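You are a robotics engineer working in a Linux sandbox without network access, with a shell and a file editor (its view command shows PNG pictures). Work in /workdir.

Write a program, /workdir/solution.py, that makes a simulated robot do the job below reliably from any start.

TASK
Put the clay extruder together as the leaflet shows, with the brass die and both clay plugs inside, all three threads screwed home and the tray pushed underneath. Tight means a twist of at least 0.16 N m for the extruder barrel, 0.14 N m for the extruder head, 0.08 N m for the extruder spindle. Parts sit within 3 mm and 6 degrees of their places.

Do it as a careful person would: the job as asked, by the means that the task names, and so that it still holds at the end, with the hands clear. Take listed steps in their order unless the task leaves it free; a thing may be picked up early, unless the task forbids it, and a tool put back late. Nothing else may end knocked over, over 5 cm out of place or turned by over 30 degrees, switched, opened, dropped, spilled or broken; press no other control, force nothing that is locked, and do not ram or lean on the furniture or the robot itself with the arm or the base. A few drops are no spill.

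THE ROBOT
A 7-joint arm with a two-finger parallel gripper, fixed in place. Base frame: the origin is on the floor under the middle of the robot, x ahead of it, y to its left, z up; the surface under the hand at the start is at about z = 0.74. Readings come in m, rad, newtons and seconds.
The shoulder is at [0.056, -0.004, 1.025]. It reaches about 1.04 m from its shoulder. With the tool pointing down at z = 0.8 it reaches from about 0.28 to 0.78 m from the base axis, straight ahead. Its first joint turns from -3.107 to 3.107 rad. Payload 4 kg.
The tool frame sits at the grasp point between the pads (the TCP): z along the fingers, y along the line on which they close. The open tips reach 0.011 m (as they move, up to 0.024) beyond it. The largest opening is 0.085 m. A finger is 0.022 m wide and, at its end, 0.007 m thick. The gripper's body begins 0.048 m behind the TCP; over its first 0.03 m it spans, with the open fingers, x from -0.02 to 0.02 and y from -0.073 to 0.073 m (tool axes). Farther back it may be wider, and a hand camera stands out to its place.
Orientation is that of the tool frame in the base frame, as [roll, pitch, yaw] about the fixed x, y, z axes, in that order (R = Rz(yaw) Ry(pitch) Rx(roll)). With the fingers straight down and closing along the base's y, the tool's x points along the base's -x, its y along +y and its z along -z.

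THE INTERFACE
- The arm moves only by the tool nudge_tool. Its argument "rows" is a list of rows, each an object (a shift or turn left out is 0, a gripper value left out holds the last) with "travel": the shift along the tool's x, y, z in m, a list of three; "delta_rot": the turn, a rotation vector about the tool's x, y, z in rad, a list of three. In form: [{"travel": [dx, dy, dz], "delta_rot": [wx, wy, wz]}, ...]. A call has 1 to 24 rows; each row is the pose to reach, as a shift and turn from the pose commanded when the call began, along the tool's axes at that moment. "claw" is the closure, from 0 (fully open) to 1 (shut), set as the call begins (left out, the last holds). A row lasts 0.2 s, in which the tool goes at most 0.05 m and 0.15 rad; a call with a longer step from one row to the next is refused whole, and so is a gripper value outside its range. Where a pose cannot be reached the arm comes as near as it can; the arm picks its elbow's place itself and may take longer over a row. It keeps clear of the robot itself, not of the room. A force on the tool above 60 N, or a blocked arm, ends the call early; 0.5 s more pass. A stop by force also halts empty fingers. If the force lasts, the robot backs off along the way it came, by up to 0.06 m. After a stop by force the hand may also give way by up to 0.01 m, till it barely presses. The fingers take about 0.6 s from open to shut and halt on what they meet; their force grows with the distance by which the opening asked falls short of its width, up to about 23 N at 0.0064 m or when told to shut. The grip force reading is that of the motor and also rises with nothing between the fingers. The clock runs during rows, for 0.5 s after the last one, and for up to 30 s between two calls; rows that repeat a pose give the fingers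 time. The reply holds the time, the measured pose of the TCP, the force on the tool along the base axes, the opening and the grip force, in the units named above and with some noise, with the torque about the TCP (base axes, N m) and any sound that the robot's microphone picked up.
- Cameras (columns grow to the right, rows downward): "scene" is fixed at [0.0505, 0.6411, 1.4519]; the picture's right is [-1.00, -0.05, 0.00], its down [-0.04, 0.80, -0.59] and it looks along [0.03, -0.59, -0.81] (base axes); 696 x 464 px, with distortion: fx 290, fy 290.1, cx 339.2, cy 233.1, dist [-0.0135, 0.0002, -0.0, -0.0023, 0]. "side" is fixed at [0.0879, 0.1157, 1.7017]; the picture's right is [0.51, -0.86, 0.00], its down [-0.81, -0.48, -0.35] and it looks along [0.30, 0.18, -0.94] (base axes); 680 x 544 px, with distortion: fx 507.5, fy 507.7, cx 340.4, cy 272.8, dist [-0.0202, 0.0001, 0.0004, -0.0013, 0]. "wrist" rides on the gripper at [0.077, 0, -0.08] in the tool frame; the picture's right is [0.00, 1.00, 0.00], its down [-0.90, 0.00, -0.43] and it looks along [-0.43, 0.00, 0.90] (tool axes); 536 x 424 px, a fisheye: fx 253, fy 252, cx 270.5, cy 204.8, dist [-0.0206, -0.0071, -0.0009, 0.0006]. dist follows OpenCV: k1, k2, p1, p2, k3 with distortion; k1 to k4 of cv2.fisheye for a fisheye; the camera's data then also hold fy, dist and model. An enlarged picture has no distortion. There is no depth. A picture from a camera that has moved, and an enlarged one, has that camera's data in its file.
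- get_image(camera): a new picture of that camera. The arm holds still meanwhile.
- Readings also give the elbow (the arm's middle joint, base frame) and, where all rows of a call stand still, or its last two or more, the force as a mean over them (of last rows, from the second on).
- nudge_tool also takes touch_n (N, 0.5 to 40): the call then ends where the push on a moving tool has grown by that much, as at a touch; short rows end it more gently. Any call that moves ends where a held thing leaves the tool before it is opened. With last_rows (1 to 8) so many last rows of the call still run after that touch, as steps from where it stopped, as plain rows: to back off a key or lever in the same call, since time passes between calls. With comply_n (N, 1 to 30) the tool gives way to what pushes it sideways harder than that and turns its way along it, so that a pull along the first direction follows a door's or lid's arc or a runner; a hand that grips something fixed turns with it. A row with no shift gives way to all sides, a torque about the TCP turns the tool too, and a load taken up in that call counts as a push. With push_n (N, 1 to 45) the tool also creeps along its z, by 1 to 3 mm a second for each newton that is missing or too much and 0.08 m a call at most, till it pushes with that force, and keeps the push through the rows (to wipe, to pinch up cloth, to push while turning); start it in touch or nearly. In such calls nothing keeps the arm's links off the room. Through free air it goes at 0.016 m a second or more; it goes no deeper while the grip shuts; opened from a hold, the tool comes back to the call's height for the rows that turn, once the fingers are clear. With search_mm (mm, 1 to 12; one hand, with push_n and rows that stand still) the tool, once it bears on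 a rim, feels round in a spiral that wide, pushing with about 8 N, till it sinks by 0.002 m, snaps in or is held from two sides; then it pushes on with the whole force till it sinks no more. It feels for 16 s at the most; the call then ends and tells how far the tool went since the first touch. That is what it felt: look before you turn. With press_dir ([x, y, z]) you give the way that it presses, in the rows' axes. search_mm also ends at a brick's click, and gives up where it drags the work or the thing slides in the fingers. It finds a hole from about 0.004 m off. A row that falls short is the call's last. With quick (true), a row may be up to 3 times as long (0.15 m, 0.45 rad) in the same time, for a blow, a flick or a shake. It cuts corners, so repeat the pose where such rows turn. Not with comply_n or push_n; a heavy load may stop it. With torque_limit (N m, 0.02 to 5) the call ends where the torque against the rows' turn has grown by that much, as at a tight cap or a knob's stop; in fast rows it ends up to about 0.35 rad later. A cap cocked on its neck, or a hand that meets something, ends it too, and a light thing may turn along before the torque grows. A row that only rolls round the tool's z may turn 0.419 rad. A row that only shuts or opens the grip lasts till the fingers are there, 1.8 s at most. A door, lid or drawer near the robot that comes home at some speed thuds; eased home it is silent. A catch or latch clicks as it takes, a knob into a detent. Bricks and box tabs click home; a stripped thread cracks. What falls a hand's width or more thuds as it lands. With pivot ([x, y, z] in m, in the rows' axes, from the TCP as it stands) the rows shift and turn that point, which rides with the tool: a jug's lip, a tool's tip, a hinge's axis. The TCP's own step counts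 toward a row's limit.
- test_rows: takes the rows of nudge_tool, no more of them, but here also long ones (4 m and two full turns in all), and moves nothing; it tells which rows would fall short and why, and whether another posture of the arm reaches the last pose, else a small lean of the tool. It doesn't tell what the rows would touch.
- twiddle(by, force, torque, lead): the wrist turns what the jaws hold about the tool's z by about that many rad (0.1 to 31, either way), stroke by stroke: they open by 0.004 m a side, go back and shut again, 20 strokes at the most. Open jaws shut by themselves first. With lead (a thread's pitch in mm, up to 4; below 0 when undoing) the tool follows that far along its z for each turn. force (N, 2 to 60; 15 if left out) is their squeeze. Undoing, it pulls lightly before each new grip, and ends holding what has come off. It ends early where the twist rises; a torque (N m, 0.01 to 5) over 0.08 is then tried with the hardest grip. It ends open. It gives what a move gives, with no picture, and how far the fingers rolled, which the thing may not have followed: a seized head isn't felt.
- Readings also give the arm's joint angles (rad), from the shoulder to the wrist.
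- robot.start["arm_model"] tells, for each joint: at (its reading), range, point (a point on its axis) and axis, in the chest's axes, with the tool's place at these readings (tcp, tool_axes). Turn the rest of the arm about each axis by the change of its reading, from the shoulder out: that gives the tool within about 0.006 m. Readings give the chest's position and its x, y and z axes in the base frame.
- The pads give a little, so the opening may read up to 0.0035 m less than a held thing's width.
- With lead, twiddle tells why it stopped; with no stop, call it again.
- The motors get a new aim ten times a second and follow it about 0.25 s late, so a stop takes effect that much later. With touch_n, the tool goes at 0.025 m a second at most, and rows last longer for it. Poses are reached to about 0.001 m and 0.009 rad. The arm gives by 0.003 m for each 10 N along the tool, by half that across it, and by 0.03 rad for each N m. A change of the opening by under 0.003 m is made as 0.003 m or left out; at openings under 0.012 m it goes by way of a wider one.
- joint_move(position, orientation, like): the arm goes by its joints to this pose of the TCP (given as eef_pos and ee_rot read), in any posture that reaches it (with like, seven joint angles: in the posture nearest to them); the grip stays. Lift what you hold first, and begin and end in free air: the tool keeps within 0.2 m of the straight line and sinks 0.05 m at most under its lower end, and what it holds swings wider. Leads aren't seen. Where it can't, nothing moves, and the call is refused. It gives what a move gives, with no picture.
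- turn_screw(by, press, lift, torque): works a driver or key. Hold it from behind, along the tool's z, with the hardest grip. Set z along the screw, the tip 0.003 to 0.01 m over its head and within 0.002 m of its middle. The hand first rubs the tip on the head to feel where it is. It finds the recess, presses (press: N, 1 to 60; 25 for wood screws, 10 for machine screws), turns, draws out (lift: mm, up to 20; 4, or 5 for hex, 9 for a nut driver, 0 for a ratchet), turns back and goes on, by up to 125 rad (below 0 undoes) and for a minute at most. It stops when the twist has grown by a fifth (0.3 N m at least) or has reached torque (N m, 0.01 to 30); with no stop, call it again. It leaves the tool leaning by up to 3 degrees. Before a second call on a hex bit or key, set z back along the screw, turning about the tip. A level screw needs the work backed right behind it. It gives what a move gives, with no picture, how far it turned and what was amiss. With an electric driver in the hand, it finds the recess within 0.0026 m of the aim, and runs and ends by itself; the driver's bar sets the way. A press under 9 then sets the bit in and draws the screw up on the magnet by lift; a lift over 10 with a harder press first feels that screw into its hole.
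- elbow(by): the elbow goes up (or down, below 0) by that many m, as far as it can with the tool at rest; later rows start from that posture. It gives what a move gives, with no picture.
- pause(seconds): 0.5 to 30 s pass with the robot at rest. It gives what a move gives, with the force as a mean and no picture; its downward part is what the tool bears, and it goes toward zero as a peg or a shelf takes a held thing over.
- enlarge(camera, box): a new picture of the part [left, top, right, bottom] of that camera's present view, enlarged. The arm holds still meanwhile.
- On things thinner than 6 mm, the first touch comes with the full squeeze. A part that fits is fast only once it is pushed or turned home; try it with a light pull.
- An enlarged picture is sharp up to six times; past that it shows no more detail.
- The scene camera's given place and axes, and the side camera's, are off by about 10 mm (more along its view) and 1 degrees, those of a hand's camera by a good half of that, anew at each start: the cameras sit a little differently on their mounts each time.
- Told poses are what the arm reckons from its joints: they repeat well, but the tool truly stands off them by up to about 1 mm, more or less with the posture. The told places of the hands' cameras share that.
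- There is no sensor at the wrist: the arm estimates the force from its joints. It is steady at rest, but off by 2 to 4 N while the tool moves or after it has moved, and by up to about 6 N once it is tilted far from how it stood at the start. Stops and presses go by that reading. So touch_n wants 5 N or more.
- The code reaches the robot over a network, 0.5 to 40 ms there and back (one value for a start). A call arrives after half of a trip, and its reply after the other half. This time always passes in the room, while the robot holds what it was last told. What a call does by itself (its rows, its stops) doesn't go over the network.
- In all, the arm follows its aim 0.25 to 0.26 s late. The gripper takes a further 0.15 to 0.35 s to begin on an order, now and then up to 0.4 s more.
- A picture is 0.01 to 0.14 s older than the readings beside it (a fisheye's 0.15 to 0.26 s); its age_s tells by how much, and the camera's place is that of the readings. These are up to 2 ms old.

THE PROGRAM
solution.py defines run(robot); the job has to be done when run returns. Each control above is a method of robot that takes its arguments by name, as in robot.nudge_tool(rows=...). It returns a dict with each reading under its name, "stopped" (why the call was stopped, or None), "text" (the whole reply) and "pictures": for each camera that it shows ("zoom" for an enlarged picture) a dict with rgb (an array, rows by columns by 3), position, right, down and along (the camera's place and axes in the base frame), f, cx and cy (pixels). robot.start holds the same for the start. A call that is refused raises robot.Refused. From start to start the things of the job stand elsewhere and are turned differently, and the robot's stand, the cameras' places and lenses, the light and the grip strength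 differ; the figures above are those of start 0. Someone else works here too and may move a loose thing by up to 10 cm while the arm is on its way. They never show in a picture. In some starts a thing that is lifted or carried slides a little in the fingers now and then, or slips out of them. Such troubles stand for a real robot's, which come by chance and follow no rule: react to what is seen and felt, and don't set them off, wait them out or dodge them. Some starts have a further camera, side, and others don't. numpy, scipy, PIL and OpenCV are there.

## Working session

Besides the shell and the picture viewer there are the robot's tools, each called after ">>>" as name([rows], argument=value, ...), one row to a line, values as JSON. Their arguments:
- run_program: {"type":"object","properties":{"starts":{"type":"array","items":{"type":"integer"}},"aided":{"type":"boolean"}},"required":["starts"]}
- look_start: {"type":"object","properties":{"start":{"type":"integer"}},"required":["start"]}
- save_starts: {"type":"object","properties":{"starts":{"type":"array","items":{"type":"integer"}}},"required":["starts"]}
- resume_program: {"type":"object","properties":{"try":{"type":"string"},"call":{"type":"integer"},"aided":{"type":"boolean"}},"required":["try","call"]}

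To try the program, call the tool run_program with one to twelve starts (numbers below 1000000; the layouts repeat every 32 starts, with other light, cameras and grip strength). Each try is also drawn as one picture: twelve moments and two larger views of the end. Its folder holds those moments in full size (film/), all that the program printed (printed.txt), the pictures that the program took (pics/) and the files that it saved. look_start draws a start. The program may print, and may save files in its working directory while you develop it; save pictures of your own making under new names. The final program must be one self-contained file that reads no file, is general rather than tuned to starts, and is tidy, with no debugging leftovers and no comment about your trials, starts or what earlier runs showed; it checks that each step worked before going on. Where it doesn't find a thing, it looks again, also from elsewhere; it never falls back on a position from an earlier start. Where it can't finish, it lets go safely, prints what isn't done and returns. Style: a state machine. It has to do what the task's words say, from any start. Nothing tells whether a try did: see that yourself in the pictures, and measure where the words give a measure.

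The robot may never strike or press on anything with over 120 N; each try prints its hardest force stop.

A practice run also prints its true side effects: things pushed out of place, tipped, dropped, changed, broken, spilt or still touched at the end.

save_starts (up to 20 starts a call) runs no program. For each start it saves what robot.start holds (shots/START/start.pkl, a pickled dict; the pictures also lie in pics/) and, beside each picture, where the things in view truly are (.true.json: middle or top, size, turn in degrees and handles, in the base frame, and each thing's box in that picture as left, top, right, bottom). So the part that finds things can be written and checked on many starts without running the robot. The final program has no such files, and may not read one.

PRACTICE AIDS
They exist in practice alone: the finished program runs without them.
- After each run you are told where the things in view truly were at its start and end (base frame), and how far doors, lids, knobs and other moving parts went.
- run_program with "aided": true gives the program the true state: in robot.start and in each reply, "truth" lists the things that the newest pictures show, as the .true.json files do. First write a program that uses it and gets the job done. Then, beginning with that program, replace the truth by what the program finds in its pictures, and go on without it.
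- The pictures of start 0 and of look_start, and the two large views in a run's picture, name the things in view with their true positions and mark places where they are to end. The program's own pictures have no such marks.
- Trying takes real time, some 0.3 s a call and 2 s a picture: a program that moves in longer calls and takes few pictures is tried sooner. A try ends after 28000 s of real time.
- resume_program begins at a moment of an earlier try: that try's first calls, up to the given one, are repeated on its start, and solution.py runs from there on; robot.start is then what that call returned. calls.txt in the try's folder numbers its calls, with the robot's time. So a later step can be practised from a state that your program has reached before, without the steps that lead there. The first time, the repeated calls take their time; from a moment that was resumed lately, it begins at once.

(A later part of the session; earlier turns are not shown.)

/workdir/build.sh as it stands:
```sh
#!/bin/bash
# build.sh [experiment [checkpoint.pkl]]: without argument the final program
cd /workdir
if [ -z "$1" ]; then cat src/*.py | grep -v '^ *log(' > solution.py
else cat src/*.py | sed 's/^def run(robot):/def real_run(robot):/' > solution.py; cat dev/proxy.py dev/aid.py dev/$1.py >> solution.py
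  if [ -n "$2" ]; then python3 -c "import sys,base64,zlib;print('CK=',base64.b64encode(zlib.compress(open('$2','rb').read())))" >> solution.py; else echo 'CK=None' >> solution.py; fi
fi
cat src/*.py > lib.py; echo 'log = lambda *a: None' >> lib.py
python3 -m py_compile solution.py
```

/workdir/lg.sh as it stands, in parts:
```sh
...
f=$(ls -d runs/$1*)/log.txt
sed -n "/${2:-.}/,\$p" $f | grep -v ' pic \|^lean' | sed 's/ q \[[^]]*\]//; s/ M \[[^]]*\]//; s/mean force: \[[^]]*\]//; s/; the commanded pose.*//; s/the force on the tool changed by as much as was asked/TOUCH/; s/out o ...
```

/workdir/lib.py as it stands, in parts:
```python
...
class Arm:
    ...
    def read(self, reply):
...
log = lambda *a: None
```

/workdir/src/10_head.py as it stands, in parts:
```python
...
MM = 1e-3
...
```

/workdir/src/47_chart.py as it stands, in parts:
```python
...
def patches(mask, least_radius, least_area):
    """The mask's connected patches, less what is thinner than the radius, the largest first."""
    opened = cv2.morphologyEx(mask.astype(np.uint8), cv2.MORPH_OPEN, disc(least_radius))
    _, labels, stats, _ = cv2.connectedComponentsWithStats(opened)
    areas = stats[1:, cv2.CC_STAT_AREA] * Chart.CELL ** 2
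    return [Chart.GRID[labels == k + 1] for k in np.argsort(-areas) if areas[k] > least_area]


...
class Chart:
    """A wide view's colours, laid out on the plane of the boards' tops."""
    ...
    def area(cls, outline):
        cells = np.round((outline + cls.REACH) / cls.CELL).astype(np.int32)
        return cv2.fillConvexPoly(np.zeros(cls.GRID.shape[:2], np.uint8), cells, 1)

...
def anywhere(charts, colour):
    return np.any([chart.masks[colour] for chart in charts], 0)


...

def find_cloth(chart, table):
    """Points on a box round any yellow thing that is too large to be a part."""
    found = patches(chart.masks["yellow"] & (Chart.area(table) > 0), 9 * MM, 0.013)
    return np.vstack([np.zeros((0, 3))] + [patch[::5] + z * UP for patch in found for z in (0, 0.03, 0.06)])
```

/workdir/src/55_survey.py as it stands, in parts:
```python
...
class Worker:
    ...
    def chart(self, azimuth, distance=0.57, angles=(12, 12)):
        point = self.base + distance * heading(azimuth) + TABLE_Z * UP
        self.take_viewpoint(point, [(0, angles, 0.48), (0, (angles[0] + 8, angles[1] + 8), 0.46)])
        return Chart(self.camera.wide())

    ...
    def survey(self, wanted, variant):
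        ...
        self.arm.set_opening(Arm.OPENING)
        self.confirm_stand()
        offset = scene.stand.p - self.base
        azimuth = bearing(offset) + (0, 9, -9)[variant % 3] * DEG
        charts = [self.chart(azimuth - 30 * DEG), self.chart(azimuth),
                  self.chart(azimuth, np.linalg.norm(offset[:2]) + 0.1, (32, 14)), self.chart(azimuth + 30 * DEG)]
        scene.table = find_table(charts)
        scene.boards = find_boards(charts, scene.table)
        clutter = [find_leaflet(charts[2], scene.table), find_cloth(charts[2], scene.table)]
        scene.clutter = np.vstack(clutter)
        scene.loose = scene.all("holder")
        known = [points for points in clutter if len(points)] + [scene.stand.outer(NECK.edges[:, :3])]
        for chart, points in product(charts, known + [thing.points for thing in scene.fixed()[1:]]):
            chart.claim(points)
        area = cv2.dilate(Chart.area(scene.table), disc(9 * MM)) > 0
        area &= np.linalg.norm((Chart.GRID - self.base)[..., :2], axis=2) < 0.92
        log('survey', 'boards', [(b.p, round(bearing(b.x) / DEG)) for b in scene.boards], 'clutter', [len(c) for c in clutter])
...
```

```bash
    TOUCH = 7.0

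    def creep(self, goal, step=2 * MM):
        """Moves slowly toward the goal. Tells whether something was touched on the way."""
        stopped = self.arm.move(goal, step=step, touch_n=self.TOUCH)
        if self.held and not self.is_holding():
            raise Setback(f"the {self.held.name} slipped out of the fingers")
        return bool(stopped)

    def is_holding(self):
        spare = 6 * MM if self.held.shape is SPINDLE else 2.5 * MM
        return max(self.grip.width - 4 * MM, 0.6 * MM) < self.arm.width < self.grip.width + spare

    def take(self, thing, grip, tool):
        arm = self.arm
        thing.pose = max(thing.alike(), key=lambda pose: np.trace(pose.R.T @ (tool @ grip.hold).R)
                         ) if thing.shape is not SPINDLE else thing.pose
        arm.set_opening(grip.opening)
        self.travel(backed(tool, self.planner.BACK))
        view = self.camera.close_up(thing.centre, 1.2 * thing.shape.size + 0.02)
        fit = fit_shape(thing.shape, view, [thing.pose], grid(8 * MM), spread([4, 4, 1], [3, 3, 4]),
                        self.scene.near(thing.centre, thing))
        log('take', thing.name, 'lean', round(grip.lean / DEG), round(fit.support, 2), (fit.pose.outer(thing.shape.middle) - thing.centre) * 1000, 'tilt', round(thing.tilt / DEG, 1), round(angle_between(fit.pose.z, UP) / DEG, 1))
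        if fit.support < 0.33:
            raise Setback(f"the {thing.name} is no longer where it was")
        tool = fit.pose @ thing.pose.inverse() @ tool
        thing.pose = fit.pose
        arm.move(backed(tool, 0.04))
        if self.creep(tool, 5 * MM) and np.linalg.norm(arm.pose.p - tool.p) > 2.5 * MM:
            raise Setback(f"the fingers met something on their way to the {thing.name}")
        arm.set_opening(0)
        hold = arm.pose.inverse() @ thing.pose
        self.held, self.grip = thing, Grip(hold.shifted([0, grip.hold.p[1] - hold.p[1], 0]), grip.width)
        if not self.is_holding():
            self.held = None
            raise Setback(f"the fingers did not close on the {thing.name} as they should")
        if arm.move(arm.pose.shifted(self.planner.LIFT * UP), step=0.012):
            raise Setback(f"lifting the {thing.name} was stopped: {arm.stopped}")
        self.measure_hold()

    def measure_hold(self):
        """Sees how the held thing lies; it may have slid or turned between the pads."""
        shape, tool, guess = self.held.shape, self.arm.pose, self.held_pose()
        if not self.is_holding():
            raise Setback(f"the {self.held.name} slipped out of the fingers")
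        view = self.camera.close_up(guess.outer(shape.middle), 1.2 * shape.size + 0.01)
        spins = [guess @ spun(angle * DEG) for angle in (range(-30, 30, 5) if shape is SPINDLE else [0])]
        fit = fit_shape(shape, view, spins, grid(2 * MM, tool.x, tool.z), spread([2, 1, 1], [1.5, 2, 1.5], tool.R))
        pads = tool.p + (fingertip(self.grip.width) - 8 * MM) * tool.z
        turned = [nudged(fit.pose, np.r_[np.zeros(3), tool.y * angle * DEG], pads) for angle in range(-28, 29, 4)]
        slid = fit_shape(shape, view, turned, grid(9 * MM, tool.x, tool.z), spread([4, 1, 4], [1.5, 5, 1.5], tool.R), tries=6)
        log('hold', self.held.name, round(fit.support, 2), round(fit.merit), round(slid.support, 2), round(slid.merit), *(np.round(np.r_[tool.R.T @ (f.pose.outer(shape.middle) - guess.outer(shape.middle)) * 1000, tool.R.T @ np.cross(guess.z, f.pose.z) / DEG], 1) for f in (fit, slid)))
        if slid.merit > fit.merit + 5:
            fit = slid
        if fit.support < 0.25:
            raise Setback(f"the {self.held.name} cannot be made out in the hand")
        self.grip = Grip(tool.inverse() @ fit.pose, self.grip.width)
        self.held.pose = fit.pose

    def let_go(self):
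        """Opens the hand and draws it back."""
        if self.held:
            self.held.pose, self.held = self.held_pose(), None
        self.arm.set_opening(max(self.grip.opening, self.arm.width + 6 * MM))
        self.draw_back()

    def draw_back(self):
        kinematics = self.arm.kinematics
        inward = -heading(bearing(self.arm.pose.p - self.base))
        self.arm.move(backed(self.arm.pose, 0.025), step=0.015)
        for pull in (0, 0.02):
            goal = backed(self.arm.aim, 0.035).shifted(pull * inward)
            if kinematics.slack(kinematics.solve(goal)) > 0:
                self.arm.move(goal)
                return

    def set_down(self):
        """Lays the held thing in a free place."""
        tool = self.planner.berth(self.held, self.grip, self.held.kind.set_downs)
        if tool is None:
            raise Setback(f"there is no place to set the {self.held.name} down")
        self.travel(tool.shifted(0.025 * UP))
        self.creep(tool.shifted(-2 * MM * UP), 3 * MM)
        self.let_go()

    def sight_stack(self, view, *beside):
        """How far off its reckoned place the stack's top appears in the view; None if it is not seen."""
        fixed = self.scene.fixed()
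        top = [thing for thing in fixed if thing.shape in (STAND, BARREL, HEAD)][-1]
        hiders = [(thing.shape, thing.pose) for thing in [*fixed, *beside] if thing is not top]
        fit = fit_shape(top.shape, view, [top.pose], grid(4 * MM), spread([3, 3, 0.5], [0.3, 0.3, 1]), hiders)
        crown = top.shape.height * UP
        shift = (fit.pose.outer(crown) - top.pose.outer(crown)) * [1, 1, 0]
        log('stack', top.name, round(fit.support, 2), round(fit.merit), shift * 1000)
        return shift if fit.support > 0.3 and np.linalg.norm(shift) < 6 * MM else None
E
cat > src/70_job.py <<'E'


# ---------------------------------------------------------------- the job

@dataclass(frozen=True)
class Step:
    """A part and the heights (mm over the table) of its foot as it goes in."""
    name: str
    entry: float        # where it meets the stack
    rest: float         # where it stops by itself
    seat: float         # where it belongs
    torque: float = 0   # N m that screw it home, with a margin

    kind = property(lambda self: KINDS[self.name])
    drops_in = property(lambda self: self.entry - self.rest > 20)


STEPS = [Step("die", 64, 59.8, 59.8),
         Step("barrel", 74, 58, 54, 0.26),
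         Step("plug", 142, 74, 74),
         Step("plug", 142, 97, 97),
         Step("piston", 142, 120, 120),
         Step("head", 142, 136, 132, 0.23),
         Step("spindle", 158, 152, 144, 0.14),
         Step("tray", 16, 10, 10)]
PITCH = 1.5                 # mm
TRAY_OUT = -103             # mm along the tunnel, of the tray's middle: before the mouth,
TRAY_BORNE = -50            # far enough in to lie on the stand's plate,
TRAY_HOME = -23             # and against the back wall


class State(Enum):
    SURVEY = "survey"
    FETCH = "fetch"
    REARRANGE = "rearrange"
    INSERT = "insert"
    REGRIP = "regrip"
    SCREW = "screw"
    CHECK = "check"
    SLIDE_TRAY = "slide_tray"
    PUSH_TRAY = "push_tray"
    CHECK_TRAY = "check_tray"
    RECOVER = "recover"
    FINISH = "finish"
    DONE = "done"


class Assembly:
    """The state machine. Each state is a method that returns the next state."""
    MOST_SETBACKS = 10      # in one step
    MOST_STATES = 60        # in one step
    STROKE_START = 1.2      # the last joint's angle that leaves room for full strokes

    def __init__(self, robot):
        self.robot = robot
        self.hand = Handler(robot)
        self.arm, self.scene, self.planner = self.hand.arm, self.hand.scene, self.hand.planner
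        self.steps = list(STEPS)
        self.surveys = self.setbacks = self.states = 0
        self.offered = False        # whether the step's part may be on the stand already
        self.foot = 0.0             # its height there, in mm

    step = property(lambda self: self.steps[0])

    def run(self):
        state = State.SURVEY
        while state is not State.DONE:
            log('==', state.name, self.steps[0].name if self.steps else '')
            try:
                following = getattr(self, state.value)()
            except (Setback, self.robot.Refused) as trouble:
                print(f"{state.value}: {trouble}")
                log('SETBACK', trouble)
                self.setbacks += 1
                following = State.DONE if state is State.FINISH else State.RECOVER
            self.states += 1
            spent = self.setbacks > self.MOST_SETBACKS or self.states > self.MOST_STATES
            state = State.FINISH if spent and following is not State.DONE else following
        print("Not done: " + ", ".join(step.name for step in self.steps) if self.steps
              else "The extruder is assembled.")

    def next_step(self):
        step = self.steps.pop(0)
        if self.steps:
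            self.scene.stack.append((step.kind, step.seat))
        self.setbacks = self.states = 0
        self.offered = False
        return State.FETCH if self.steps else State.FINISH

    def goals(self):
        """The poses at which the step's part may be let go."""
        if self.step.kind.shape is TRAY:
            return [self.scene.on_stand(self.step.rest, TRAY_BORNE)]
        return all_round(self.scene.on_stand(self.step.entry - 3))

    def survey(self):
        wanted = [step.name for step in self.steps]
        for _ in range(2):
            self.hand.survey(wanted, self.surveys)
            self.surveys += 1
            if all(len(self.scene.all(name)) >= wanted.count(name) for name in wanted):
                break
        return State.FETCH

    def fetch(self):
        things = self.scene.all(self.step.name)
        if not things:
            raise Setback(f"the {self.step.name} is not to be seen")
        for thing in things:
            pick = self.planner.direct_pick(thing, self.goals())
            if pick:
                self.hand.take(thing, *pick)
                self.offered = True
                return State.SLIDE_TRAY if thing.shape is TRAY else State.INSERT
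        return State.REARRANGE

    def rearrange(self):
        for thing in self.scene.all(self.step.name):
            pick = self.planner.roundabout_pick(thing)
            if pick:
                self.hand.take(thing, *pick)
                self.hand.set_down()
                return State.SURVEY
        raise Setback(f"the hand cannot get at the {self.step.name}")

    def hover(self, goals, lift, roll=0.0):
        """Brings the held part near a goal. Returns that goal as it is seen from there."""
        hand = self.hand
        for _ in range(3):
            grip = hand.grip
            ease, tool = self.planner.best_tool(self.scene.room(hand.held), goals, grip, roll)
            if not ease:
                raise Setback(f"the {self.step.name} cannot be brought to its place as it is held")
            hand.travel(tool.shifted(lift))
            hand.measure_hold()
            if angle_between(hand.grip.hold.z, grip.hold.z) < 4 * DEG:
                break
        goal = tool @ grip.hold
        size = 0.09 if len(self.scene.stack) > 1 and self.step.kind.shape is not TRAY else 0.17
        shift = hand.sight_stack(hand.camera.close_up(goal.p, size), hand.held)
        if shift is None:
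            raise Setback("the stand is not where it was")
        return goal.shifted(shift)

    def insert(self):
        hand, arm, step = self.hand, self.arm, self.step
        goal = self.hover(self.goals(), 0.033 * UP, self.STROKE_START if step.torque else 0.0)
        room, part = self.scene.room(hand.held), hand.held_pose()
        upright = Pose(goal.p, swing(part.z, UP) @ part.R)

        def tool_at(foot):
            return upright.at_height(TABLE_Z + foot * MM) @ hand.grip.hold.inverse()

        lowest = step.entry - 10 if step.drops_in else step.rest - 3
        while lowest < step.entry - 3 and min(room.gap(tool_at(lowest), width) for width in
                                              (hand.grip.width, hand.grip.opening)) < 1 * MM:
            lowest += 1
        enough = min(max(lowest, step.rest) + 2, step.entry - 2.5)
        arm.settle(tool_at(step.entry + 4))
        hand.creep(tool_at(lowest))
        log('insert', step.name, 'foot', self.held_foot(), 'lowest', lowest, 'enough', enough, arm.force)
        if self.held_foot() > enough:
            arm.follow([arm.aim] * 3, push_n=8, search_mm=4, press_dir=(arm.aim.R.T @ -UP).tolist())
            log('searched', 'foot', self.held_foot(), arm.text)
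        self.foot = self.held_foot()
        if self.foot > enough:
            arm.move(tool_at(step.entry + 0.03 / MM), step=0.01)
            raise Setback(f"the {step.name} did not go in")
        self.scene.loose.remove(hand.held)
        if step.torque and angle_between(arm.pose.z, -UP) < 3 * DEG:
            return State.SCREW
        hand.let_go()
        return State.CHECK

    def held_foot(self):
        return (self.hand.held_pose().p[2] - TABLE_Z) / MM

    def regrip(self):
        hand, step = self.hand, self.step
        part = Thing(step.kind, self.scene.on_stand(self.foot))
        grip = grips(step.kind)[0]
        ease, tool = self.planner.best_tool(self.scene.room(), all_round(part.pose), grip, self.STROKE_START)
        if not ease:
            raise Setback(f"the {step.name} cannot be reached from above")
        self.scene.loose.append(part)
        self.arm.set_opening(grip.opening)
        hand.travel(backed(tool, 0.05))
        self.scene.loose.remove(part)
        shift = hand.sight_stack(hand.camera.close_up(part.centre, 0.17), part)
        tool = tool if shift is None else tool.shifted(shift)
        self.arm.move(backed(tool, 0.03))
        if hand.creep(tool, 5 * MM):
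            raise Setback(f"the fingers met something on their way to the {step.name}")
        self.arm.settle(tool)
        hand.grip = grip
        return State.SCREW

    def screw(self):
        self.hand.held = None
        for _ in range(6):
            self.arm.call("twiddle", by=11.5, lead=PITCH, torque=self.step.torque)
            if self.arm.stopped:
                break
        tight = "twist" in (self.arm.stopped or "")
        self.hand.let_go()
        self.arm.elbow_up()
        if not tight:
            raise Setback(f"the {self.step.name} did not come tight")
        self.tight = True
        return State.CHECK

    def check(self):
        """Measures how high the step's part sits on the stack."""
        hand, step, scene = self.hand, self.step, self.scene
        part = Thing(step.kind, scene.on_stand(step.rest))
        self.arm.set_opening(Arm.OPENING)
        if step.drops_in:
            point, size = scene.on_stand(step.entry - 15).p, 0.07
            looks = product((0, 60, -60), ((0, 8), (12, 4), (24, 16)), (0.18,))
        else:
            point, size = part.centre - 0.015 * UP, 0.17 if step.seat < 100 else 0.13
            looks = product((0, 60, -60), ((0, 38), (45, 5)), (0.24, 0.3))
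        scene.loose.append(part)
        try:
            hand.take_viewpoint(point, looks)
        finally:
            scene.loose.remove(part)
        view = hand.camera.close_up(point, size)
        shift = hand.sight_stack(view, part)
        if shift is None:
            return State.SURVEY
        spins = range(0, step.kind.period, 5) or [0]
        guesses = [scene.on_stand(step.seat + rise).shifted(shift) @ spun(angle * DEG)
                   for rise in range(0, 13, 2) for angle in spins]
        fit = fit_shape(part.shape, view, guesses, grid(0.8 * MM), spread([0.4, 0.4, 3], [1, 1, 4]),
                        [(thing.shape, thing.pose.shifted(shift)) for thing in scene.fixed()])
        self.foot = (fit.pose.p[2] - TABLE_Z) / MM
        log('check', step.name, round(fit.support, 2), round(fit.merit), 'foot', round(self.foot, 2), 'seat', step.seat, 'tilt', round(angle_between(fit.pose.z, UP) / DEG, 1), (fit.pose.p - shift - scene.stand.p)[:2] * 1000)
        if fit.support < 0.3:
            return State.SURVEY
        if step.torque and not self.tight:
            return State.REGRIP
        self.tight = False
        return self.next_step()

    def slide_tray(self):
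        hand, arm, step = self.hand, self.arm, self.step
        inward = self.scene.stand.y * MM
        goal = self.hover(self.goals(), (TRAY_OUT - TRAY_BORNE) * inward + 0.028 * UP)
        tool = goal @ hand.grip.hold.inverse()
        raised = tool.shifted((step.entry - step.rest) * MM * UP)
        if hand.creep(raised.shifted((TRAY_OUT - TRAY_BORNE) * inward), 5 * MM) or hand.creep(raised, 4 * MM):
            arm.move(arm.aim.shifted(-30 * inward), step=0.01)
            raise Setback("the tray met something on its way into the tunnel")
        hand.creep(tool)
        self.scene.loose.remove(hand.held)
        hand.let_go()
        return State.CHECK_TRAY

    def check_tray(self):
        hand, scene = self.hand, self.scene
        point = scene.on_stand(30, -60).p
        hand.take_viewpoint(point, product((0, 60, -60), ((25, 5), (20, 10), (10, 0), (35, 10)), (0.3, 0.36)))
        view = hand.camera.close_up(point, 0.19)
        stack = [(thing.shape, thing.pose) for thing in scene.fixed()]
        stand = fit_shape(STAND, view, [scene.stand], grid(8 * MM), spread([4, 4, 0.5], [0.3, 0.3, 2]), stack[1:])
        guesses = [stand.pose @ Pose(np.array([0, depth, self.step.seat]) * MM)
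                   for depth in range(TRAY_HOME, TRAY_BORNE - 16, -4)]
        fit = fit_shape(TRAY, view, guesses, grid(4 * MM), spread([3, 3, 0.5], [0.5, 0.5, 3]), stack)
        self.tray = Thing(self.step.kind, scene.stand @ stand.pose.inverse() @ fit.pose)
        across, depth, _ = scene.stand.inner(self.tray.pose.p) / MM
        log('tray', round(stand.support, 2), (stand.pose.p - scene.stand.p) * 1000, round(fit.support, 2), 'at', across, depth, 'yaw', wrap(bearing(fit.pose.x) - bearing(stand.pose.x)) / DEG)
        if min(stand.support, fit.support) < 0.4:
            return State.SURVEY
        return self.next_step() if depth > TRAY_HOME - 1.5 else State.PUSH_TRAY

    def push_tray(self):
        """Pushes the tray home with the tips of the shut fingers."""
        hand, arm, stand = self.hand, self.arm, self.scene.stand
        end = self.scene.on_stand(self.step.seat + 7, TRAY_HOME + TRAY.low[1] / MM).p
        way = (stand.p + TRAY_HOME * MM * stand.y - self.tray.pose.p) @ stand.y + 0.018
        corners = np.array(list(product((-11 * MM, 11 * MM), (-7 * MM, 7 * MM), [fingertip(0)])))
        room, rated = self.scene.room(), []
        for lean, spin in product((8, 16, 24, 34, 44), range(0, 360, 45)):
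            R = turn(stand.x * lean * DEG) @ Pose.of(end, -UP, stand.x).R @ turn(UP * spin * DEG)
            tips = corners @ R.T
            front = tips[tips @ stand.y > (tips @ stand.y).max() - 1 * MM].mean(0)
            tool = Pose(end - front, R).shifted(UP * (front[2] - tips[:, 2].min()))
            start = tool.shifted(-way * stand.y)
            stations = [tool.shifted(3 * MM * stand.y), start, start.shifted(0.04 * UP)]
            rated.append((self.planner.ease(room, [(pose, 0.0) for pose in stations]), stations))
        ease, (goal, start, above) = max(rated, key=lambda entry: entry[0])
        if not ease:
            raise Setback("the hand cannot get behind the tray")
        arm.set_opening(0)
        self.scene.loose.append(self.tray)
        try:
            hand.travel(above)
        finally:
            self.scene.loose.remove(self.tray)
        if hand.creep(start, 5 * MM):
            raise Setback("the fingers met something behind the tray")
        hand.creep(goal)
        log('pushed', (arm.pose.p - goal.p) @ stand.y * 1000, arm.force)
        arm.move(arm.pose.shifted(-0.012 * stand.y), step=0.01)
        arm.move(arm.aim.shifted(0.04 * UP - 0.01 * stand.y))
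        return State.CHECK_TRAY

    def recover(self):
        hand, arm = self.hand, self.arm
        arm.call("pause", seconds=1.5)
        if hand.held and hand.is_holding():
            hand.set_down()
        else:
            hand.held = None
            if arm.pose.p[2] < TABLE_Z + 0.25:
                arm.set_opening(max(arm.width + 6 * MM, 0.012))
                hand.draw_back()
        arm.elbow_up()
        if not self.offered:
            return State.SURVEY
        hand.confirm_stand()
        return State.CHECK_TRAY if self.step.kind.shape is TRAY else State.CHECK

    def finish(self):
        """Leaves the hand empty and high above the table."""
        hand = self.hand
        if hand.held and hand.is_holding():
            hand.set_down()
        hand.held = None
        azimuth = bearing(self.arm.pose.p - hand.base)
        hand.travel(Pose.of(hand.base + 0.42 * heading(azimuth) + (TABLE_Z + 0.33) * UP, -UP, heading(azimuth)))
        return State.DONE


def run(robot):
    Assembly(robot).run()
E
sed -i 's/        self.foot = 0.0             # its height there, in mm/&\n        self.tight = False          # whether it has been screwed till the twist rose\n        self.tray = None/' src/70_job.py
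cat > dev/full.py <<'E'
def experiment(px):
    global log
    A=Assembly(px); plain=log
    def log(*a):
        plain(*a)
        if a and a[0]=='==':
            px.tag=a[1]+' '+a[2]
            if a[1] in('FETCH','INSERT','SCREW','REGRIP','PUSH_TRAY','RECOVER'): ckpt(px,A,a[1]+'_'+a[2])
            px.save()
    A.run()
E
./build.sh full && wc -l solution.py && cat > t3.py <<'E'
from t2 import *
ims=[]
for s in (103,110,111,120):
    start,cam,views=load('012_start%d'%s); S=calib('012_%d'%s,start,cam,views)
    charts=[Chart(v) for v in views if v.tag=='survey']
    T=find_table(charts); B=find_boards(charts,T); print(s,[(b.p,round(bearing(b.x)/DEG,1)) for b in B],[(t['centre'],t['yaw']) for t in truth(start,views,'die ware')+truth(start,views,'extruder ware')])
    ch=charts[0 if s!=110 else 1]; L=find_leaflet(ch,T); C=find_cloth(ch,T); im=paint(ch); print(len(L),len(C),depth_inside(T,S.p))
    for pts in (L,C):
        for p in ch.shadow(pts)[::3] if len(pts) else []: cv2.circle(im,tuple(((p[:2]+1.2)/.003).astype(int)),0,(255,0,255))
    cv2.polylines(im,[((T+1.2)/.003).astype(np.int32)],1,(255,255,255)); ims.append(crop(im))
    area=cv2.dilate(Chart.area(T),disc(.009))>0; t=time.time(); print(next_sighting(charts,'grey',area).spot,time.time()-t)
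mont(ims,4,400,'v/a.png')
E
python3 t3.py
```

```text
1831 solution.py
103 [(array([0.2419, 0.5557, 0.7409]), np.float64(131.0)), (array([0.6377, 0.1519, 0.7415]), np.float64(132.0))] [([0.241, 0.553, 0.746], -49.0), ([0.635, 0.151, 0.761], -48.0)]
1890 0 0.20814106655885156
[0.5891 0.2075 0.752 ] 0.021009206771850586
110 [(array([0.2413, 0.6861, 0.741 ]), np.float64(136.9)), (array([0.6353, 0.2972, 0.7408]), np.float64(135.6))] [([0.245, 0.684, 0.746], -44.0), ([0.633, 0.293, 0.761], -45.0)]
1925 0 0.22339029159785162
[0.4443 0.5377 0.752 ] 0.01785111427307129
111 [(array([0.3508, 0.6093, 0.742 ]), np.float64(135.9)), (array([0.7406, 0.1784, 0.741 ]), np.float64(131.4))] [([0.35, 0.604, 0.746], -43.0), ([0.74, 0.179, 0.761], -48.0)]
1400 0 0.22600923249671334
[0.7093 0.2384 0.752 ] 0.014421939849853516
120 [(array([0.2553, 0.6692, 0.7402]), np.float64(131.8)), (array([0.6368, 0.2926, 0.7396]), np.float64(129.3))] [([0.256, 0.669, 0.746], -48.0), ([0.636, 0.292, 0.761], -51.0)]
1890 0 0.24028543140795966
[0.3546 0.347  0.752 ] 0.019596099853515625
```

View /workdir/v/a.png

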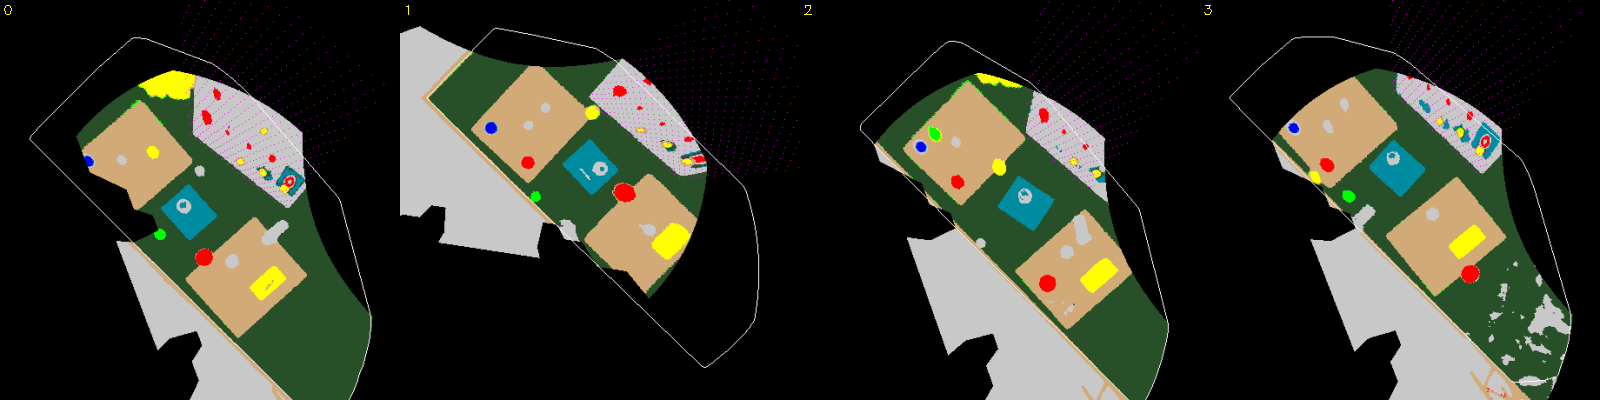

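```bash
cd /workdir && python3 - <<'E'
def sub(f,a,b):
    s=open(f).read(); assert a in s,(f,a); open(f,'w').write(s.replace(a,b))
sub('src/47_chart.py','def find_cloth(chart, table):','def find_cloth(charts, table):')
sub('src/47_chart.py','found = patches(chart.masks["yellow"] & (Chart.area(table) > 0), 9 * MM, 0.013)','found = patches(anywhere(charts, "yellow") & (Chart.area(table) > 0), 21 * MM, 0.018)[:1]')
sub('src/55_survey.py','find_cloth(charts[2],','find_cloth(charts,')
E
./build.sh full
```

```text
(no output)
```

>>> run_program(starts=[224,225,226,227], aided=true)

```text
start 224: the program ran to its end; ended at 2081 s after 1060 calls; force stops 0; side effects: none; picture: runs/013_start224/film.png
truly, at the start (base frame, m): clay extruder stand middle [0.429, 0.398, 0.772], turned -47.0 degrees; brass twig die middle [0.156, 0.526, 0.759], turned 173.0 degrees; grey clay plug middle [0.172, 0.364, 0.751], turned 15.0 degrees; grey clay plug middle [0.188, 0.578, 0.763], turned 137.0 degrees; extruder piston middle [0.336, 0.469, 0.752], turned 149.0 degrees; yellow catch tray middle [0.647, 0.168, 0.762], turned -48.0 degrees; extruder barrel middle [0.311, 0.24, 0.766], turned 157.0 degrees; extruder head middle [0.533, 0.095, 0.765], turned -53.0 degrees; extruder spindle middle [0.53, 0.237, 0.785], turned -48.0 degrees; red star die middle [0.188, 0.454, 0.759], turned -43.0 degrees; blue ribbon die middle [0.064, 0.571, 0.759], turned -43.0 degrees; die ware board middle [0.202, 0.593, 0.746], turned -43.0 degrees
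truly, at the end (base frame, m): clay extruder stand middle [0.429, 0.398, 0.772], turned -47.0 degrees; brass twig die middle [0.429, 0.398, 0.807], turned 142.0 degrees; grey clay plug middle [0.427, 0.399, 0.848], turned 0.0 degrees; grey clay plug middle [0.428, 0.399, 0.825], turned 102.0 degrees; extruder piston middle [0.428, 0.398, 0.872], turned 71.0 degrees; yellow catch tray middle [0.647, 0.168, 0.762], turned -48.0 degrees; extruder barrel middle [0.429, 0.398, 0.838], turned -138.0 degrees; extruder head middle [0.429, 0.398, 0.885], turned 47.0 degrees; extruder spindle middle [0.273, 0.565, 0.767], turned -100.0 degrees; extruder ware board middle [0.577, 0.185, 0.761], turned -48.0 degrees
insert: the stand is not where it was
insert: the head did not go in
screw: the head did not come tight
insert: the spindle did not go in
fetch: the spindle is not to be seen
insert: the stand is not where it was
insert: the stand is not where it was
fetch: the spindle is not to be seen
insert: the stand is not where it was
fetch: the spindle is not to be seen
insert: the stand is not where it was
fetch: the spindle is not to be seen
insert: the stand is not where it was
fetch: the spindle is not to be seen
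Not done: spindle, tray

start 225: the program ran to its end; ended at 1249 s after 678 calls; force stops 0; side effects: ex die is still touched; picture: runs/013_start225/film.png
truly, at the start (base frame, m): clay extruder stand middle [0.57, 0.32, 0.772], turned -40.0 degrees; brass twig die middle [0.458, 0.401, 0.75], turned 82.0 degrees; grey clay plug middle [0.453, 0.574, 0.763], turned -109.0 degrees; grey clay plug middle [0.335, 0.494, 0.763], turned 133.0 degrees; extruder piston middle [0.431, 0.246, 0.752], turned -127.0 degrees; yellow catch tray middle [0.797, 0.101, 0.762], turned -50.0 degrees; extruder barrel middle [0.5, 0.181, 0.766], turned -68.0 degrees; extruder head middle [0.664, 0.046, 0.765], turned -14.0 degrees; extruder spindle middle [0.683, 0.174, 0.785], turned -50.0 degrees; red star die middle [0.328, 0.37, 0.759], turned -47.0 degrees
truly, at the end (base frame, m): clay extruder stand middle [0.613, 0.366, 0.772], turned -40.0 degrees; brass twig die middle [0.609, 0.37, 0.836], turned -139.0 degrees; grey clay plug middle [0.453, 0.574, 0.763], turned -109.0 degrees; grey clay plug middle [0.335, 0.494, 0.763], turned 133.0 degrees; extruder piston middle [0.431, 0.246, 0.752], turned -127.0 degrees; yellow catch tray middle [0.797, 0.101, 0.762], turned -50.0 degrees; extruder barrel middle [0.5, 0.181, 0.766], turned -68.0 degrees; extruder head middle [0.664, 0.046, 0.765], turned -14.0 degrees; extruder spindle middle [0.683, 0.174, 0.785], turned -50.0 degrees; extruder leaflet middle [0.776, 0.544, 0.873], turned -33.0 degrees; extruder ware board middle [0.728, 0.121, 0.761], turned -50.0 degrees; red star die middle [0.328, 0.37, 0.759], turned -47.0 degrees; die ware board middle [0.35, 0.507, 0.746], turned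 -47.0 degrees; blue ribbon die middle [0.211, 0.494, 0.759], turned -47.0 degrees
insert: the stand is not where it was
insert: the die did not go in
insert: the die did not go in
insert: the die did not go in
insert: the die did not go in
insert: the die did not go in
insert: the die did not go in
insert: the die did not go in
insert: the die did not go in
insert: the die did not go in
insert: the die did not go in
finish: row 1 steps farther than a row can; nothing moved
Not done: die, barrel, plug, plug, piston, head, spindle, tray

start 226: the program ran to its end; ended at 619 s after 252 calls; force stops 0; side effects: ex spindle is still touched; picture: runs/013_start226/film.png
truly, at the start (base frame, m): clay extruder stand middle [0.538, 0.42, 0.772], turned -42.0 degrees; brass twig die middle [0.344, 0.396, 0.747], turned -160.0 degrees; grey clay plug middle [0.485, 0.547, 0.751], turned 55.0 degrees; grey clay plug middle [0.3, 0.619, 0.763], turned 135.0 degrees; extruder piston middle [0.15, 0.54, 0.752], turned 171.0 degrees; yellow catch tray middle [0.774, 0.209, 0.762], turned -46.0 degrees; extruder barrel middle [0.649, 0.096, 0.777], turned 117.0 degrees; extruder head middle [0.429, 0.264, 0.753], turned 43.0 degrees; extruder spindle middle [0.656, 0.276, 0.785], turned -46.0 degrees; red star die middle [0.297, 0.496, 0.759], turned -45.0 degrees; blue ribbon die middle [0.176, 0.615, 0.759], turned -45.0 degrees; die ware board middle [0.314, 0.634, 0.746], turned -45.0 degrees
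truly, at the end (base frame, m): clay extruder stand middle [0.536, 0.42, 0.772], turned -41.0 degrees; brass twig die middle [0.536, 0.419, 0.807], turned -171.0 degrees; grey clay plug middle [0.535, 0.42, 0.825], turned 5.0 degrees; grey clay plug middle [0.536, 0.419, 0.848], turned 107.0 degrees; extruder piston middle [0.536, 0.42, 0.872], turned 134.0 degrees; yellow catch tray middle [0.774, 0.209, 0.762], turned -46.0 degrees; extruder barrel middle [0.536, 0.42, 0.838], turned -140.0 degrees; extruder head middle [0.536, 0.42, 0.885], turned 107.0 degrees; extruder spindle middle [0.535, 0.416, 0.953], turned -13.0 degrees; extruder leaflet middle [0.738, 0.635, 0.873], turned -38.0 degrees; red star die middle [0.297, 0.496, 0.759], turned -45.0 degrees; extruder ware board middle [0.704, 0.225, 0.761], turned -46.0 degrees; die ware board middle [0.314, 0.634, 0.746], turned -45.0 degrees
insert: the barrel did not go in
insert: the spindle did not go in
recover: there is no place to set the spindle down
recover: there is no place to set the spindle down
recover: there is no place to set the spindle down
recover: there is no place to set the spindle down
recover: there is no place to set the spindle down
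recover: there is no place to set the spindle down
recover: there is no place to set the spindle down
recover: there is no place to set the spindle down
recover: there is no place to set the spindle down
recover: there is no place to set the spindle down
finish: there is no place to set the spindle down
Not done: spindle, tray

start 227: the program ran to its end; ended at 720 s after 429 calls; force stops 0; side effects: none; picture: runs/013_start227/film.png
truly, at the start (base frame, m): clay extruder stand middle [0.449, 0.373, 0.772], turned -54.0 degrees; brass twig die middle [0.231, 0.632, 0.759], turned 100.0 degrees; grey clay plug middle [0.416, 0.588, 0.763], turned 45.0 degrees; grey clay plug middle [0.231, 0.544, 0.763], turned 137.0 degrees; extruder piston middle [0.346, 0.31, 0.752], turned 135.0 degrees; yellow catch tray middle [0.698, 0.137, 0.762], turned -48.0 degrees; extruder barrel middle [0.54, 0.302, 0.766], turned 127.0 degrees; extruder head middle [0.401, 0.235, 0.753], turned 44.0 degrees; extruder spindle middle [0.581, 0.207, 0.785], turned -48.0 degrees; red star die middle [0.232, 0.42, 0.759], turned -43.0 degrees; blue ribbon die middle [0.107, 0.535, 0.759], turned -43.0 degrees; die ware board middle [0.244, 0.558, 0.746], turned -43.0 degrees
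truly, at the end (base frame, m): clay extruder stand middle [0.449, 0.373, 0.772], turned -54.0 degrees; brass twig die middle [0.449, 0.373, 0.807], turned 62.0 degrees; grey clay plug middle [0.416, 0.588, 0.763], turned 45.0 degrees; grey clay plug middle [0.231, 0.544, 0.763], turned 137.0 degrees; extruder piston middle [0.346, 0.31, 0.752], turned 135.0 degrees; yellow catch tray middle [0.698, 0.137, 0.762], turned -48.0 degrees; extruder barrel middle [0.54, 0.302, 0.766], turned 127.0 degrees; extruder head middle [0.401, 0.235, 0.753], turned 44.0 degrees; extruder spindle middle [0.581, 0.207, 0.785], turned -48.0 degrees; red star die middle [0.232, 0.42, 0.759], turned -43.0 degrees; die ware board middle [0.244, 0.558, 0.746], turned -43.0 degrees; blue ribbon die middle [0.107, 0.535, 0.759], turned -43.0 degrees
rearrange: the hand cannot get at the barrel
rearrange: the hand cannot get at the barrel
rearrange: the hand cannot get at the barrel
rearrange: the hand cannot get at the barrel
rearrange: the hand cannot get at the barrel
rearrange: the hand cannot get at the barrel
rearrange: the hand cannot get at the barrel
rearrange: the hand cannot get at the barrel
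rearrange: the hand cannot get at the barrel
rearrange: the hand cannot get at the barrel
rearrange: the hand cannot get at the barrel
Not done: barrel, plug, plug, piston, head, spindle, tray
```

```bash
cd /workdir && cat > ev.sh <<'E'
#!/bin/bash
# ev.sh run [from-regex] [lines]: events only
f=$(ls -d runs/$1*)/log.txt
sed -n "/${2:-.}/,\$p" $f | grep -v '^CKPT' | awk '/^#/{n=$1; if($0~/twidd/){sub(/ \[.* q \[/," q [");sub(/mean force: \[[^]]*\]/,"");print} else if($0~/heard/){print n,"heard",$NF}; next} /^==/{print $0,n;next} {print}' | sed 's/np.float64//g; s/array//g; s/  */ /g; s/\([0-9]\.[0-9][0-9][0-9]\)[0-9]*/\1/g' | cut -c1-190 | head -${3:-70}
E
chmod +x ev.sh; ./ev.sh 013_start226 . 95; tail -2 runs/013_start224/log.txt | cut -c1-60
```

```text
== SURVEY die #1
teal [(1822, ([0.519, 0.415, 0.752 ]))]
calibrate [[0.59, 0.59, 0.58, 0.48], [0.66, 0.62, 0.67, 0.67]]
calibrate [[0.6, 0.62, 0.62, 0.67], [0.54, 0.59, 0.51, 0.48]]
calibrate [[0.6, 0.62, 0.63, 0.67], [0.54, 0.49, 0.51, 0.48]]
survey boards [(([0.317, 0.635, 0.741]), 135), (([0.707, 0.222, 0.740]), 133)] clutter [1925, 2835]
identify blue [0.177 0.620] [('other die', (0.77), 61)] T 0 [0.177 0.615 0.759]
identify red [0.300 0.495] [('head', (0.13), -45), ('other die', (0.78), 63)] T 0 [0.297 0.495 0.758]
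identify red [0.432 0.266] [('head', (0.48), 35), ('other die', (0.15), -21)] T 1 [0.429 0.264 0.753]
identify yellow [0.347 0.399] [('tray', (0.16), -86), ('die', (0.79), 64)] T 0 [0.344 0.396 0.747]
identify yellow [0.783 0.210] [('tray', (0.73), 130), ('die', (0.14), -27)] T 1 [0.775 0.207 0.762 ]
identify green [0.151 0.542] [('piston', (0.6), 55)] T 0 [0.150 0.540 0.752]
identify grey [0.653 0.087] [('barrel', (0.59), 57), ('spindle', (0.28), -14), ('plug', (0.27), -2)] T 96 [0.65 0.095 0.779]
identify grey [0.304 0.623] [('barrel', (0.09), -73), ('spindle', (0.13), -41), ('plug', (0.63), 35)] T 0 [0.302 0.619 0.764]
identify grey [0.489 0.553] [('barrel', (0.26), -34), ('spindle', (0.13), -41), ('plug', (0.59), 29)] T 0 [0.486 0.547 0.752]
identify grey [0.664 0.299] [('barrel', (0.31), -30), ('spindle', (0.55), 40), ('plug', (0.19), -26)] T 0 [0.657 0.275 0.786]
== FETCH die #44
take die lean 0 0.87 [-0.591 -0.169 1.568] tilt 0.2 0.3
hold die 0.92 46 0.92 48 [-1. -0.2 0.1 -0.2 -0.1 -0. ] [-1. -0.2 0.1 -0.2 -0.2 -0. ]
== INSERT die #52
hold die 0.91 47 0.91 49 [ 0.3 -0.2 0.3 -0.1 0. -0. ] [ 0.4 -0.2 0.2 -0. -0. -0. ]
stack stand 0.59 76 [-1.053 0.022 0. ]
insert die foot 61.810 lowest 58.8 enough 61.5 [-1.5 0. 2.1]
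searched foot 61.478 time_s: 104.8
eef_pos: [0.537, 0.420, 0.830]
ee_rot: [3.134, -0.032, 0.82]
ft_force: [-0.5, 2.2, 0.8]
mean force: [-3.02, -0.83, 7.79]
moment: [-0.14, -0.09, 0.01]
width: 0.040
gripper_force: 38.6
joint angles: [0.639, 0.955, -0.19, 1.052, 0.178, 1.115, -0.003]
elbow: [0.339, 0.2, 1.268]
joints allow a turn about the tool's z of: [3.491, -3.491]
the tool went since the first touch: [-0.001, -0.001, 0.000]
chest position: [0.000, 0.0, 1.024]
chest axes: [[1.0, 0.0, 0.0], [0.0, 1.0, 0.0], [0.0, 0.0, 1.0]]
stopped in row 3: it sank and bears again, or is held from two sides; the commanded pose is now the measured one
== CHECK die #62
stack stand 0.59 74 [-1.075 -0.352 -0. ]
check die 0.88 56 foot 61.28 seat 59.8 tilt 0.5 [0.422 0.163]
== FETCH barrel #65
take barrel lean 45 0.36 [-2.513 4.157 -0.526] tilt 96.4 93.9
hold barrel 0.48 11 0.52 14 [ 1.6 -0.2 0. 0.5 -0.6 -0.5] [ 1.2 -0.4 0.8 0.3 2.2 -0.3]
== INSERT barrel #74
hold barrel 0.36 1 0.33 -2 [ 0.4 0.1 -0.8 0.1 -0.5 -0.1] [ 3.5 0.4 -1.3 -0.2 0. 0.2]
stack stand 0.6 63 [-1.768 1.137 0. ]
insert barrel foot 63.019 lowest 55 enough 60 [-1.5 1.7 1.9]
searched foot 61.906 time_s: 147.8
eef_pos: [0.530, 0.424, 0.856]
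ee_rot: [3.134, 0.763, 2.665]
ft_force: [-1.7, 1.2, 0.8]
mean force: [-3.38, 1.82, 6.95]
moment: [0.19, -0.4, 0.0]
width: 0.043
gripper_force: 38.9
joint angles: [0.911, 0.977, -0.328, 1.271, 1.129, 1.253, 0.988]
elbow: [0.277, 0.271, 1.262]
joints allow a turn about the tool's z of: [5.236, -2.094]
the tool went since the first touch: [-0.001, 0.001, -0.001]
chest position: [0.000, 0.0, 1.024]
chest axes: [[1.0, 0.0, 0.0], [0.0, 1.0, 0.0], [0.0, 0.0, 1.0]]
stopped in row 3: it sank and bears again, or is held from two sides; the commanded pose is now the measured one
SETBACK the barrel did not go in
== RECOVER barrel #85
confirm stand 0.65 [ 0.661 -1.548 -0.513]
== CHECK barrel #93
stack stand 0.63 78 [-0.676 -0.236 -0. ]
check barrel 0.11 -34 foot 60.19 seat 54 tilt 0.2 [ 0.117 -0.651]
== SURVEY barrel #97
confirm stand 0.66 [-0.396 -0.860 -0.667]
survey boards [(([0.318, 0.638, 0.739]), 135), (([0.707, 0.223, 0.740]), 133)] clutter [1960, 3129]
identify blue [0.179 0.619] [('other die', (0.79), 56)] T 1 [0.176 0.616 0.760]
identify red [0.297 0.499] [('head', (0.14), -51), ('other die', (0.75), 56)] T 0 [0.297 0.495 0.758]
identify red [0.431 0.264] [('head', (0.48), 35), ('other die', (0.14), -22)] T 1 [0.429 0.264 0.753]
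identify yellow [0.784 0.207] [('tray', (0.69), 115), ('die', (0.14), -23)] T 1 [0.774 0.21 0.763]
identify green [0.150 0.541] [('piston', (0.65), 63)] T 0 [0.150 0.541 0.753]
identify grey [0.388 0.401 ] [('barrel', (0.63), 75), ('spindle', (0.18), -24), ('plug', (0.23), -18)] T 1 [0.379 0.396 0.784]
identify grey [0.488 0.550] [('barrel', (0.19), -37), ('spindle', (0.12), -42), ('plug', (0.62), 36)] T 0 [0.486 0.549 0.752]
identify grey [0.668 0.288] [('barrel', (0.22), -36), ('spindle', (0.57), 39), ('plug', (0.23), -25)] T 1 [0.657 0.275 0.786]
identify grey [0.309 0.622] [('barrel', (0.07), -76), ('spindle', (0.12), -40), ('plug', (0.67), 39)] T 0 [0.302 0.620 0.764]
== FETCH barrel #127
take barrel lean 0 0.63 [-0.000 -0.842 0.629] tilt 0.6 0.7
hold barrel 0.61 40 0.61 42 [-0.7 -0.7 -0.5 0. 0.1 0. ] [-0.3 -0.7 -1.7 0. -0.3 -0. ]
== INSERT barrel #135
hold barrel 0.56 35 0.56 33 [-0.1 0. -0.1 -0.1 -0. 0. ] [-0.3 0. 0.4 -0.1 0.1 0. ]
stack stand 0.52 39 [-0.008 0.942 0. ]
insert barrel foot 59.466 lowest 55 enough 60 [-2. -0.4 2.1]
== SCREW barrel #140
#141 291.6/406 twidd 0 {'by': 11.5, 'lead': 1.5, 'torque': 0.26} q [ 0.8 0.92 0.18 0.93 -0.14 1.3 -0.84] | fingers rolled: 11.502 | strokes: 5
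#142 336.0/461 twidd 0 {'by': 11.5, 'lead': 1.5, 'torque': 0.26} q [ 0.77 0.92 0.11 0.93 -0.08 1.29 -0.83] | fingers rolled: 7.261 | strokes: 5 | stopped: the twist at the wrist rose to the 
== CHECK barrel #145
stack stand 0.59 62 [-0.856 0.073 -0. ]
check barrel 0.6 30 foot 53.95 seat 54 tilt 0.8 [ 0.305 -0.279]
== FETCH plug #148
== FINISH spindle
#1060 2080.5/2840 nudge 9  [ 479.1   31.3 1069.7] F [1.1, 2.
```

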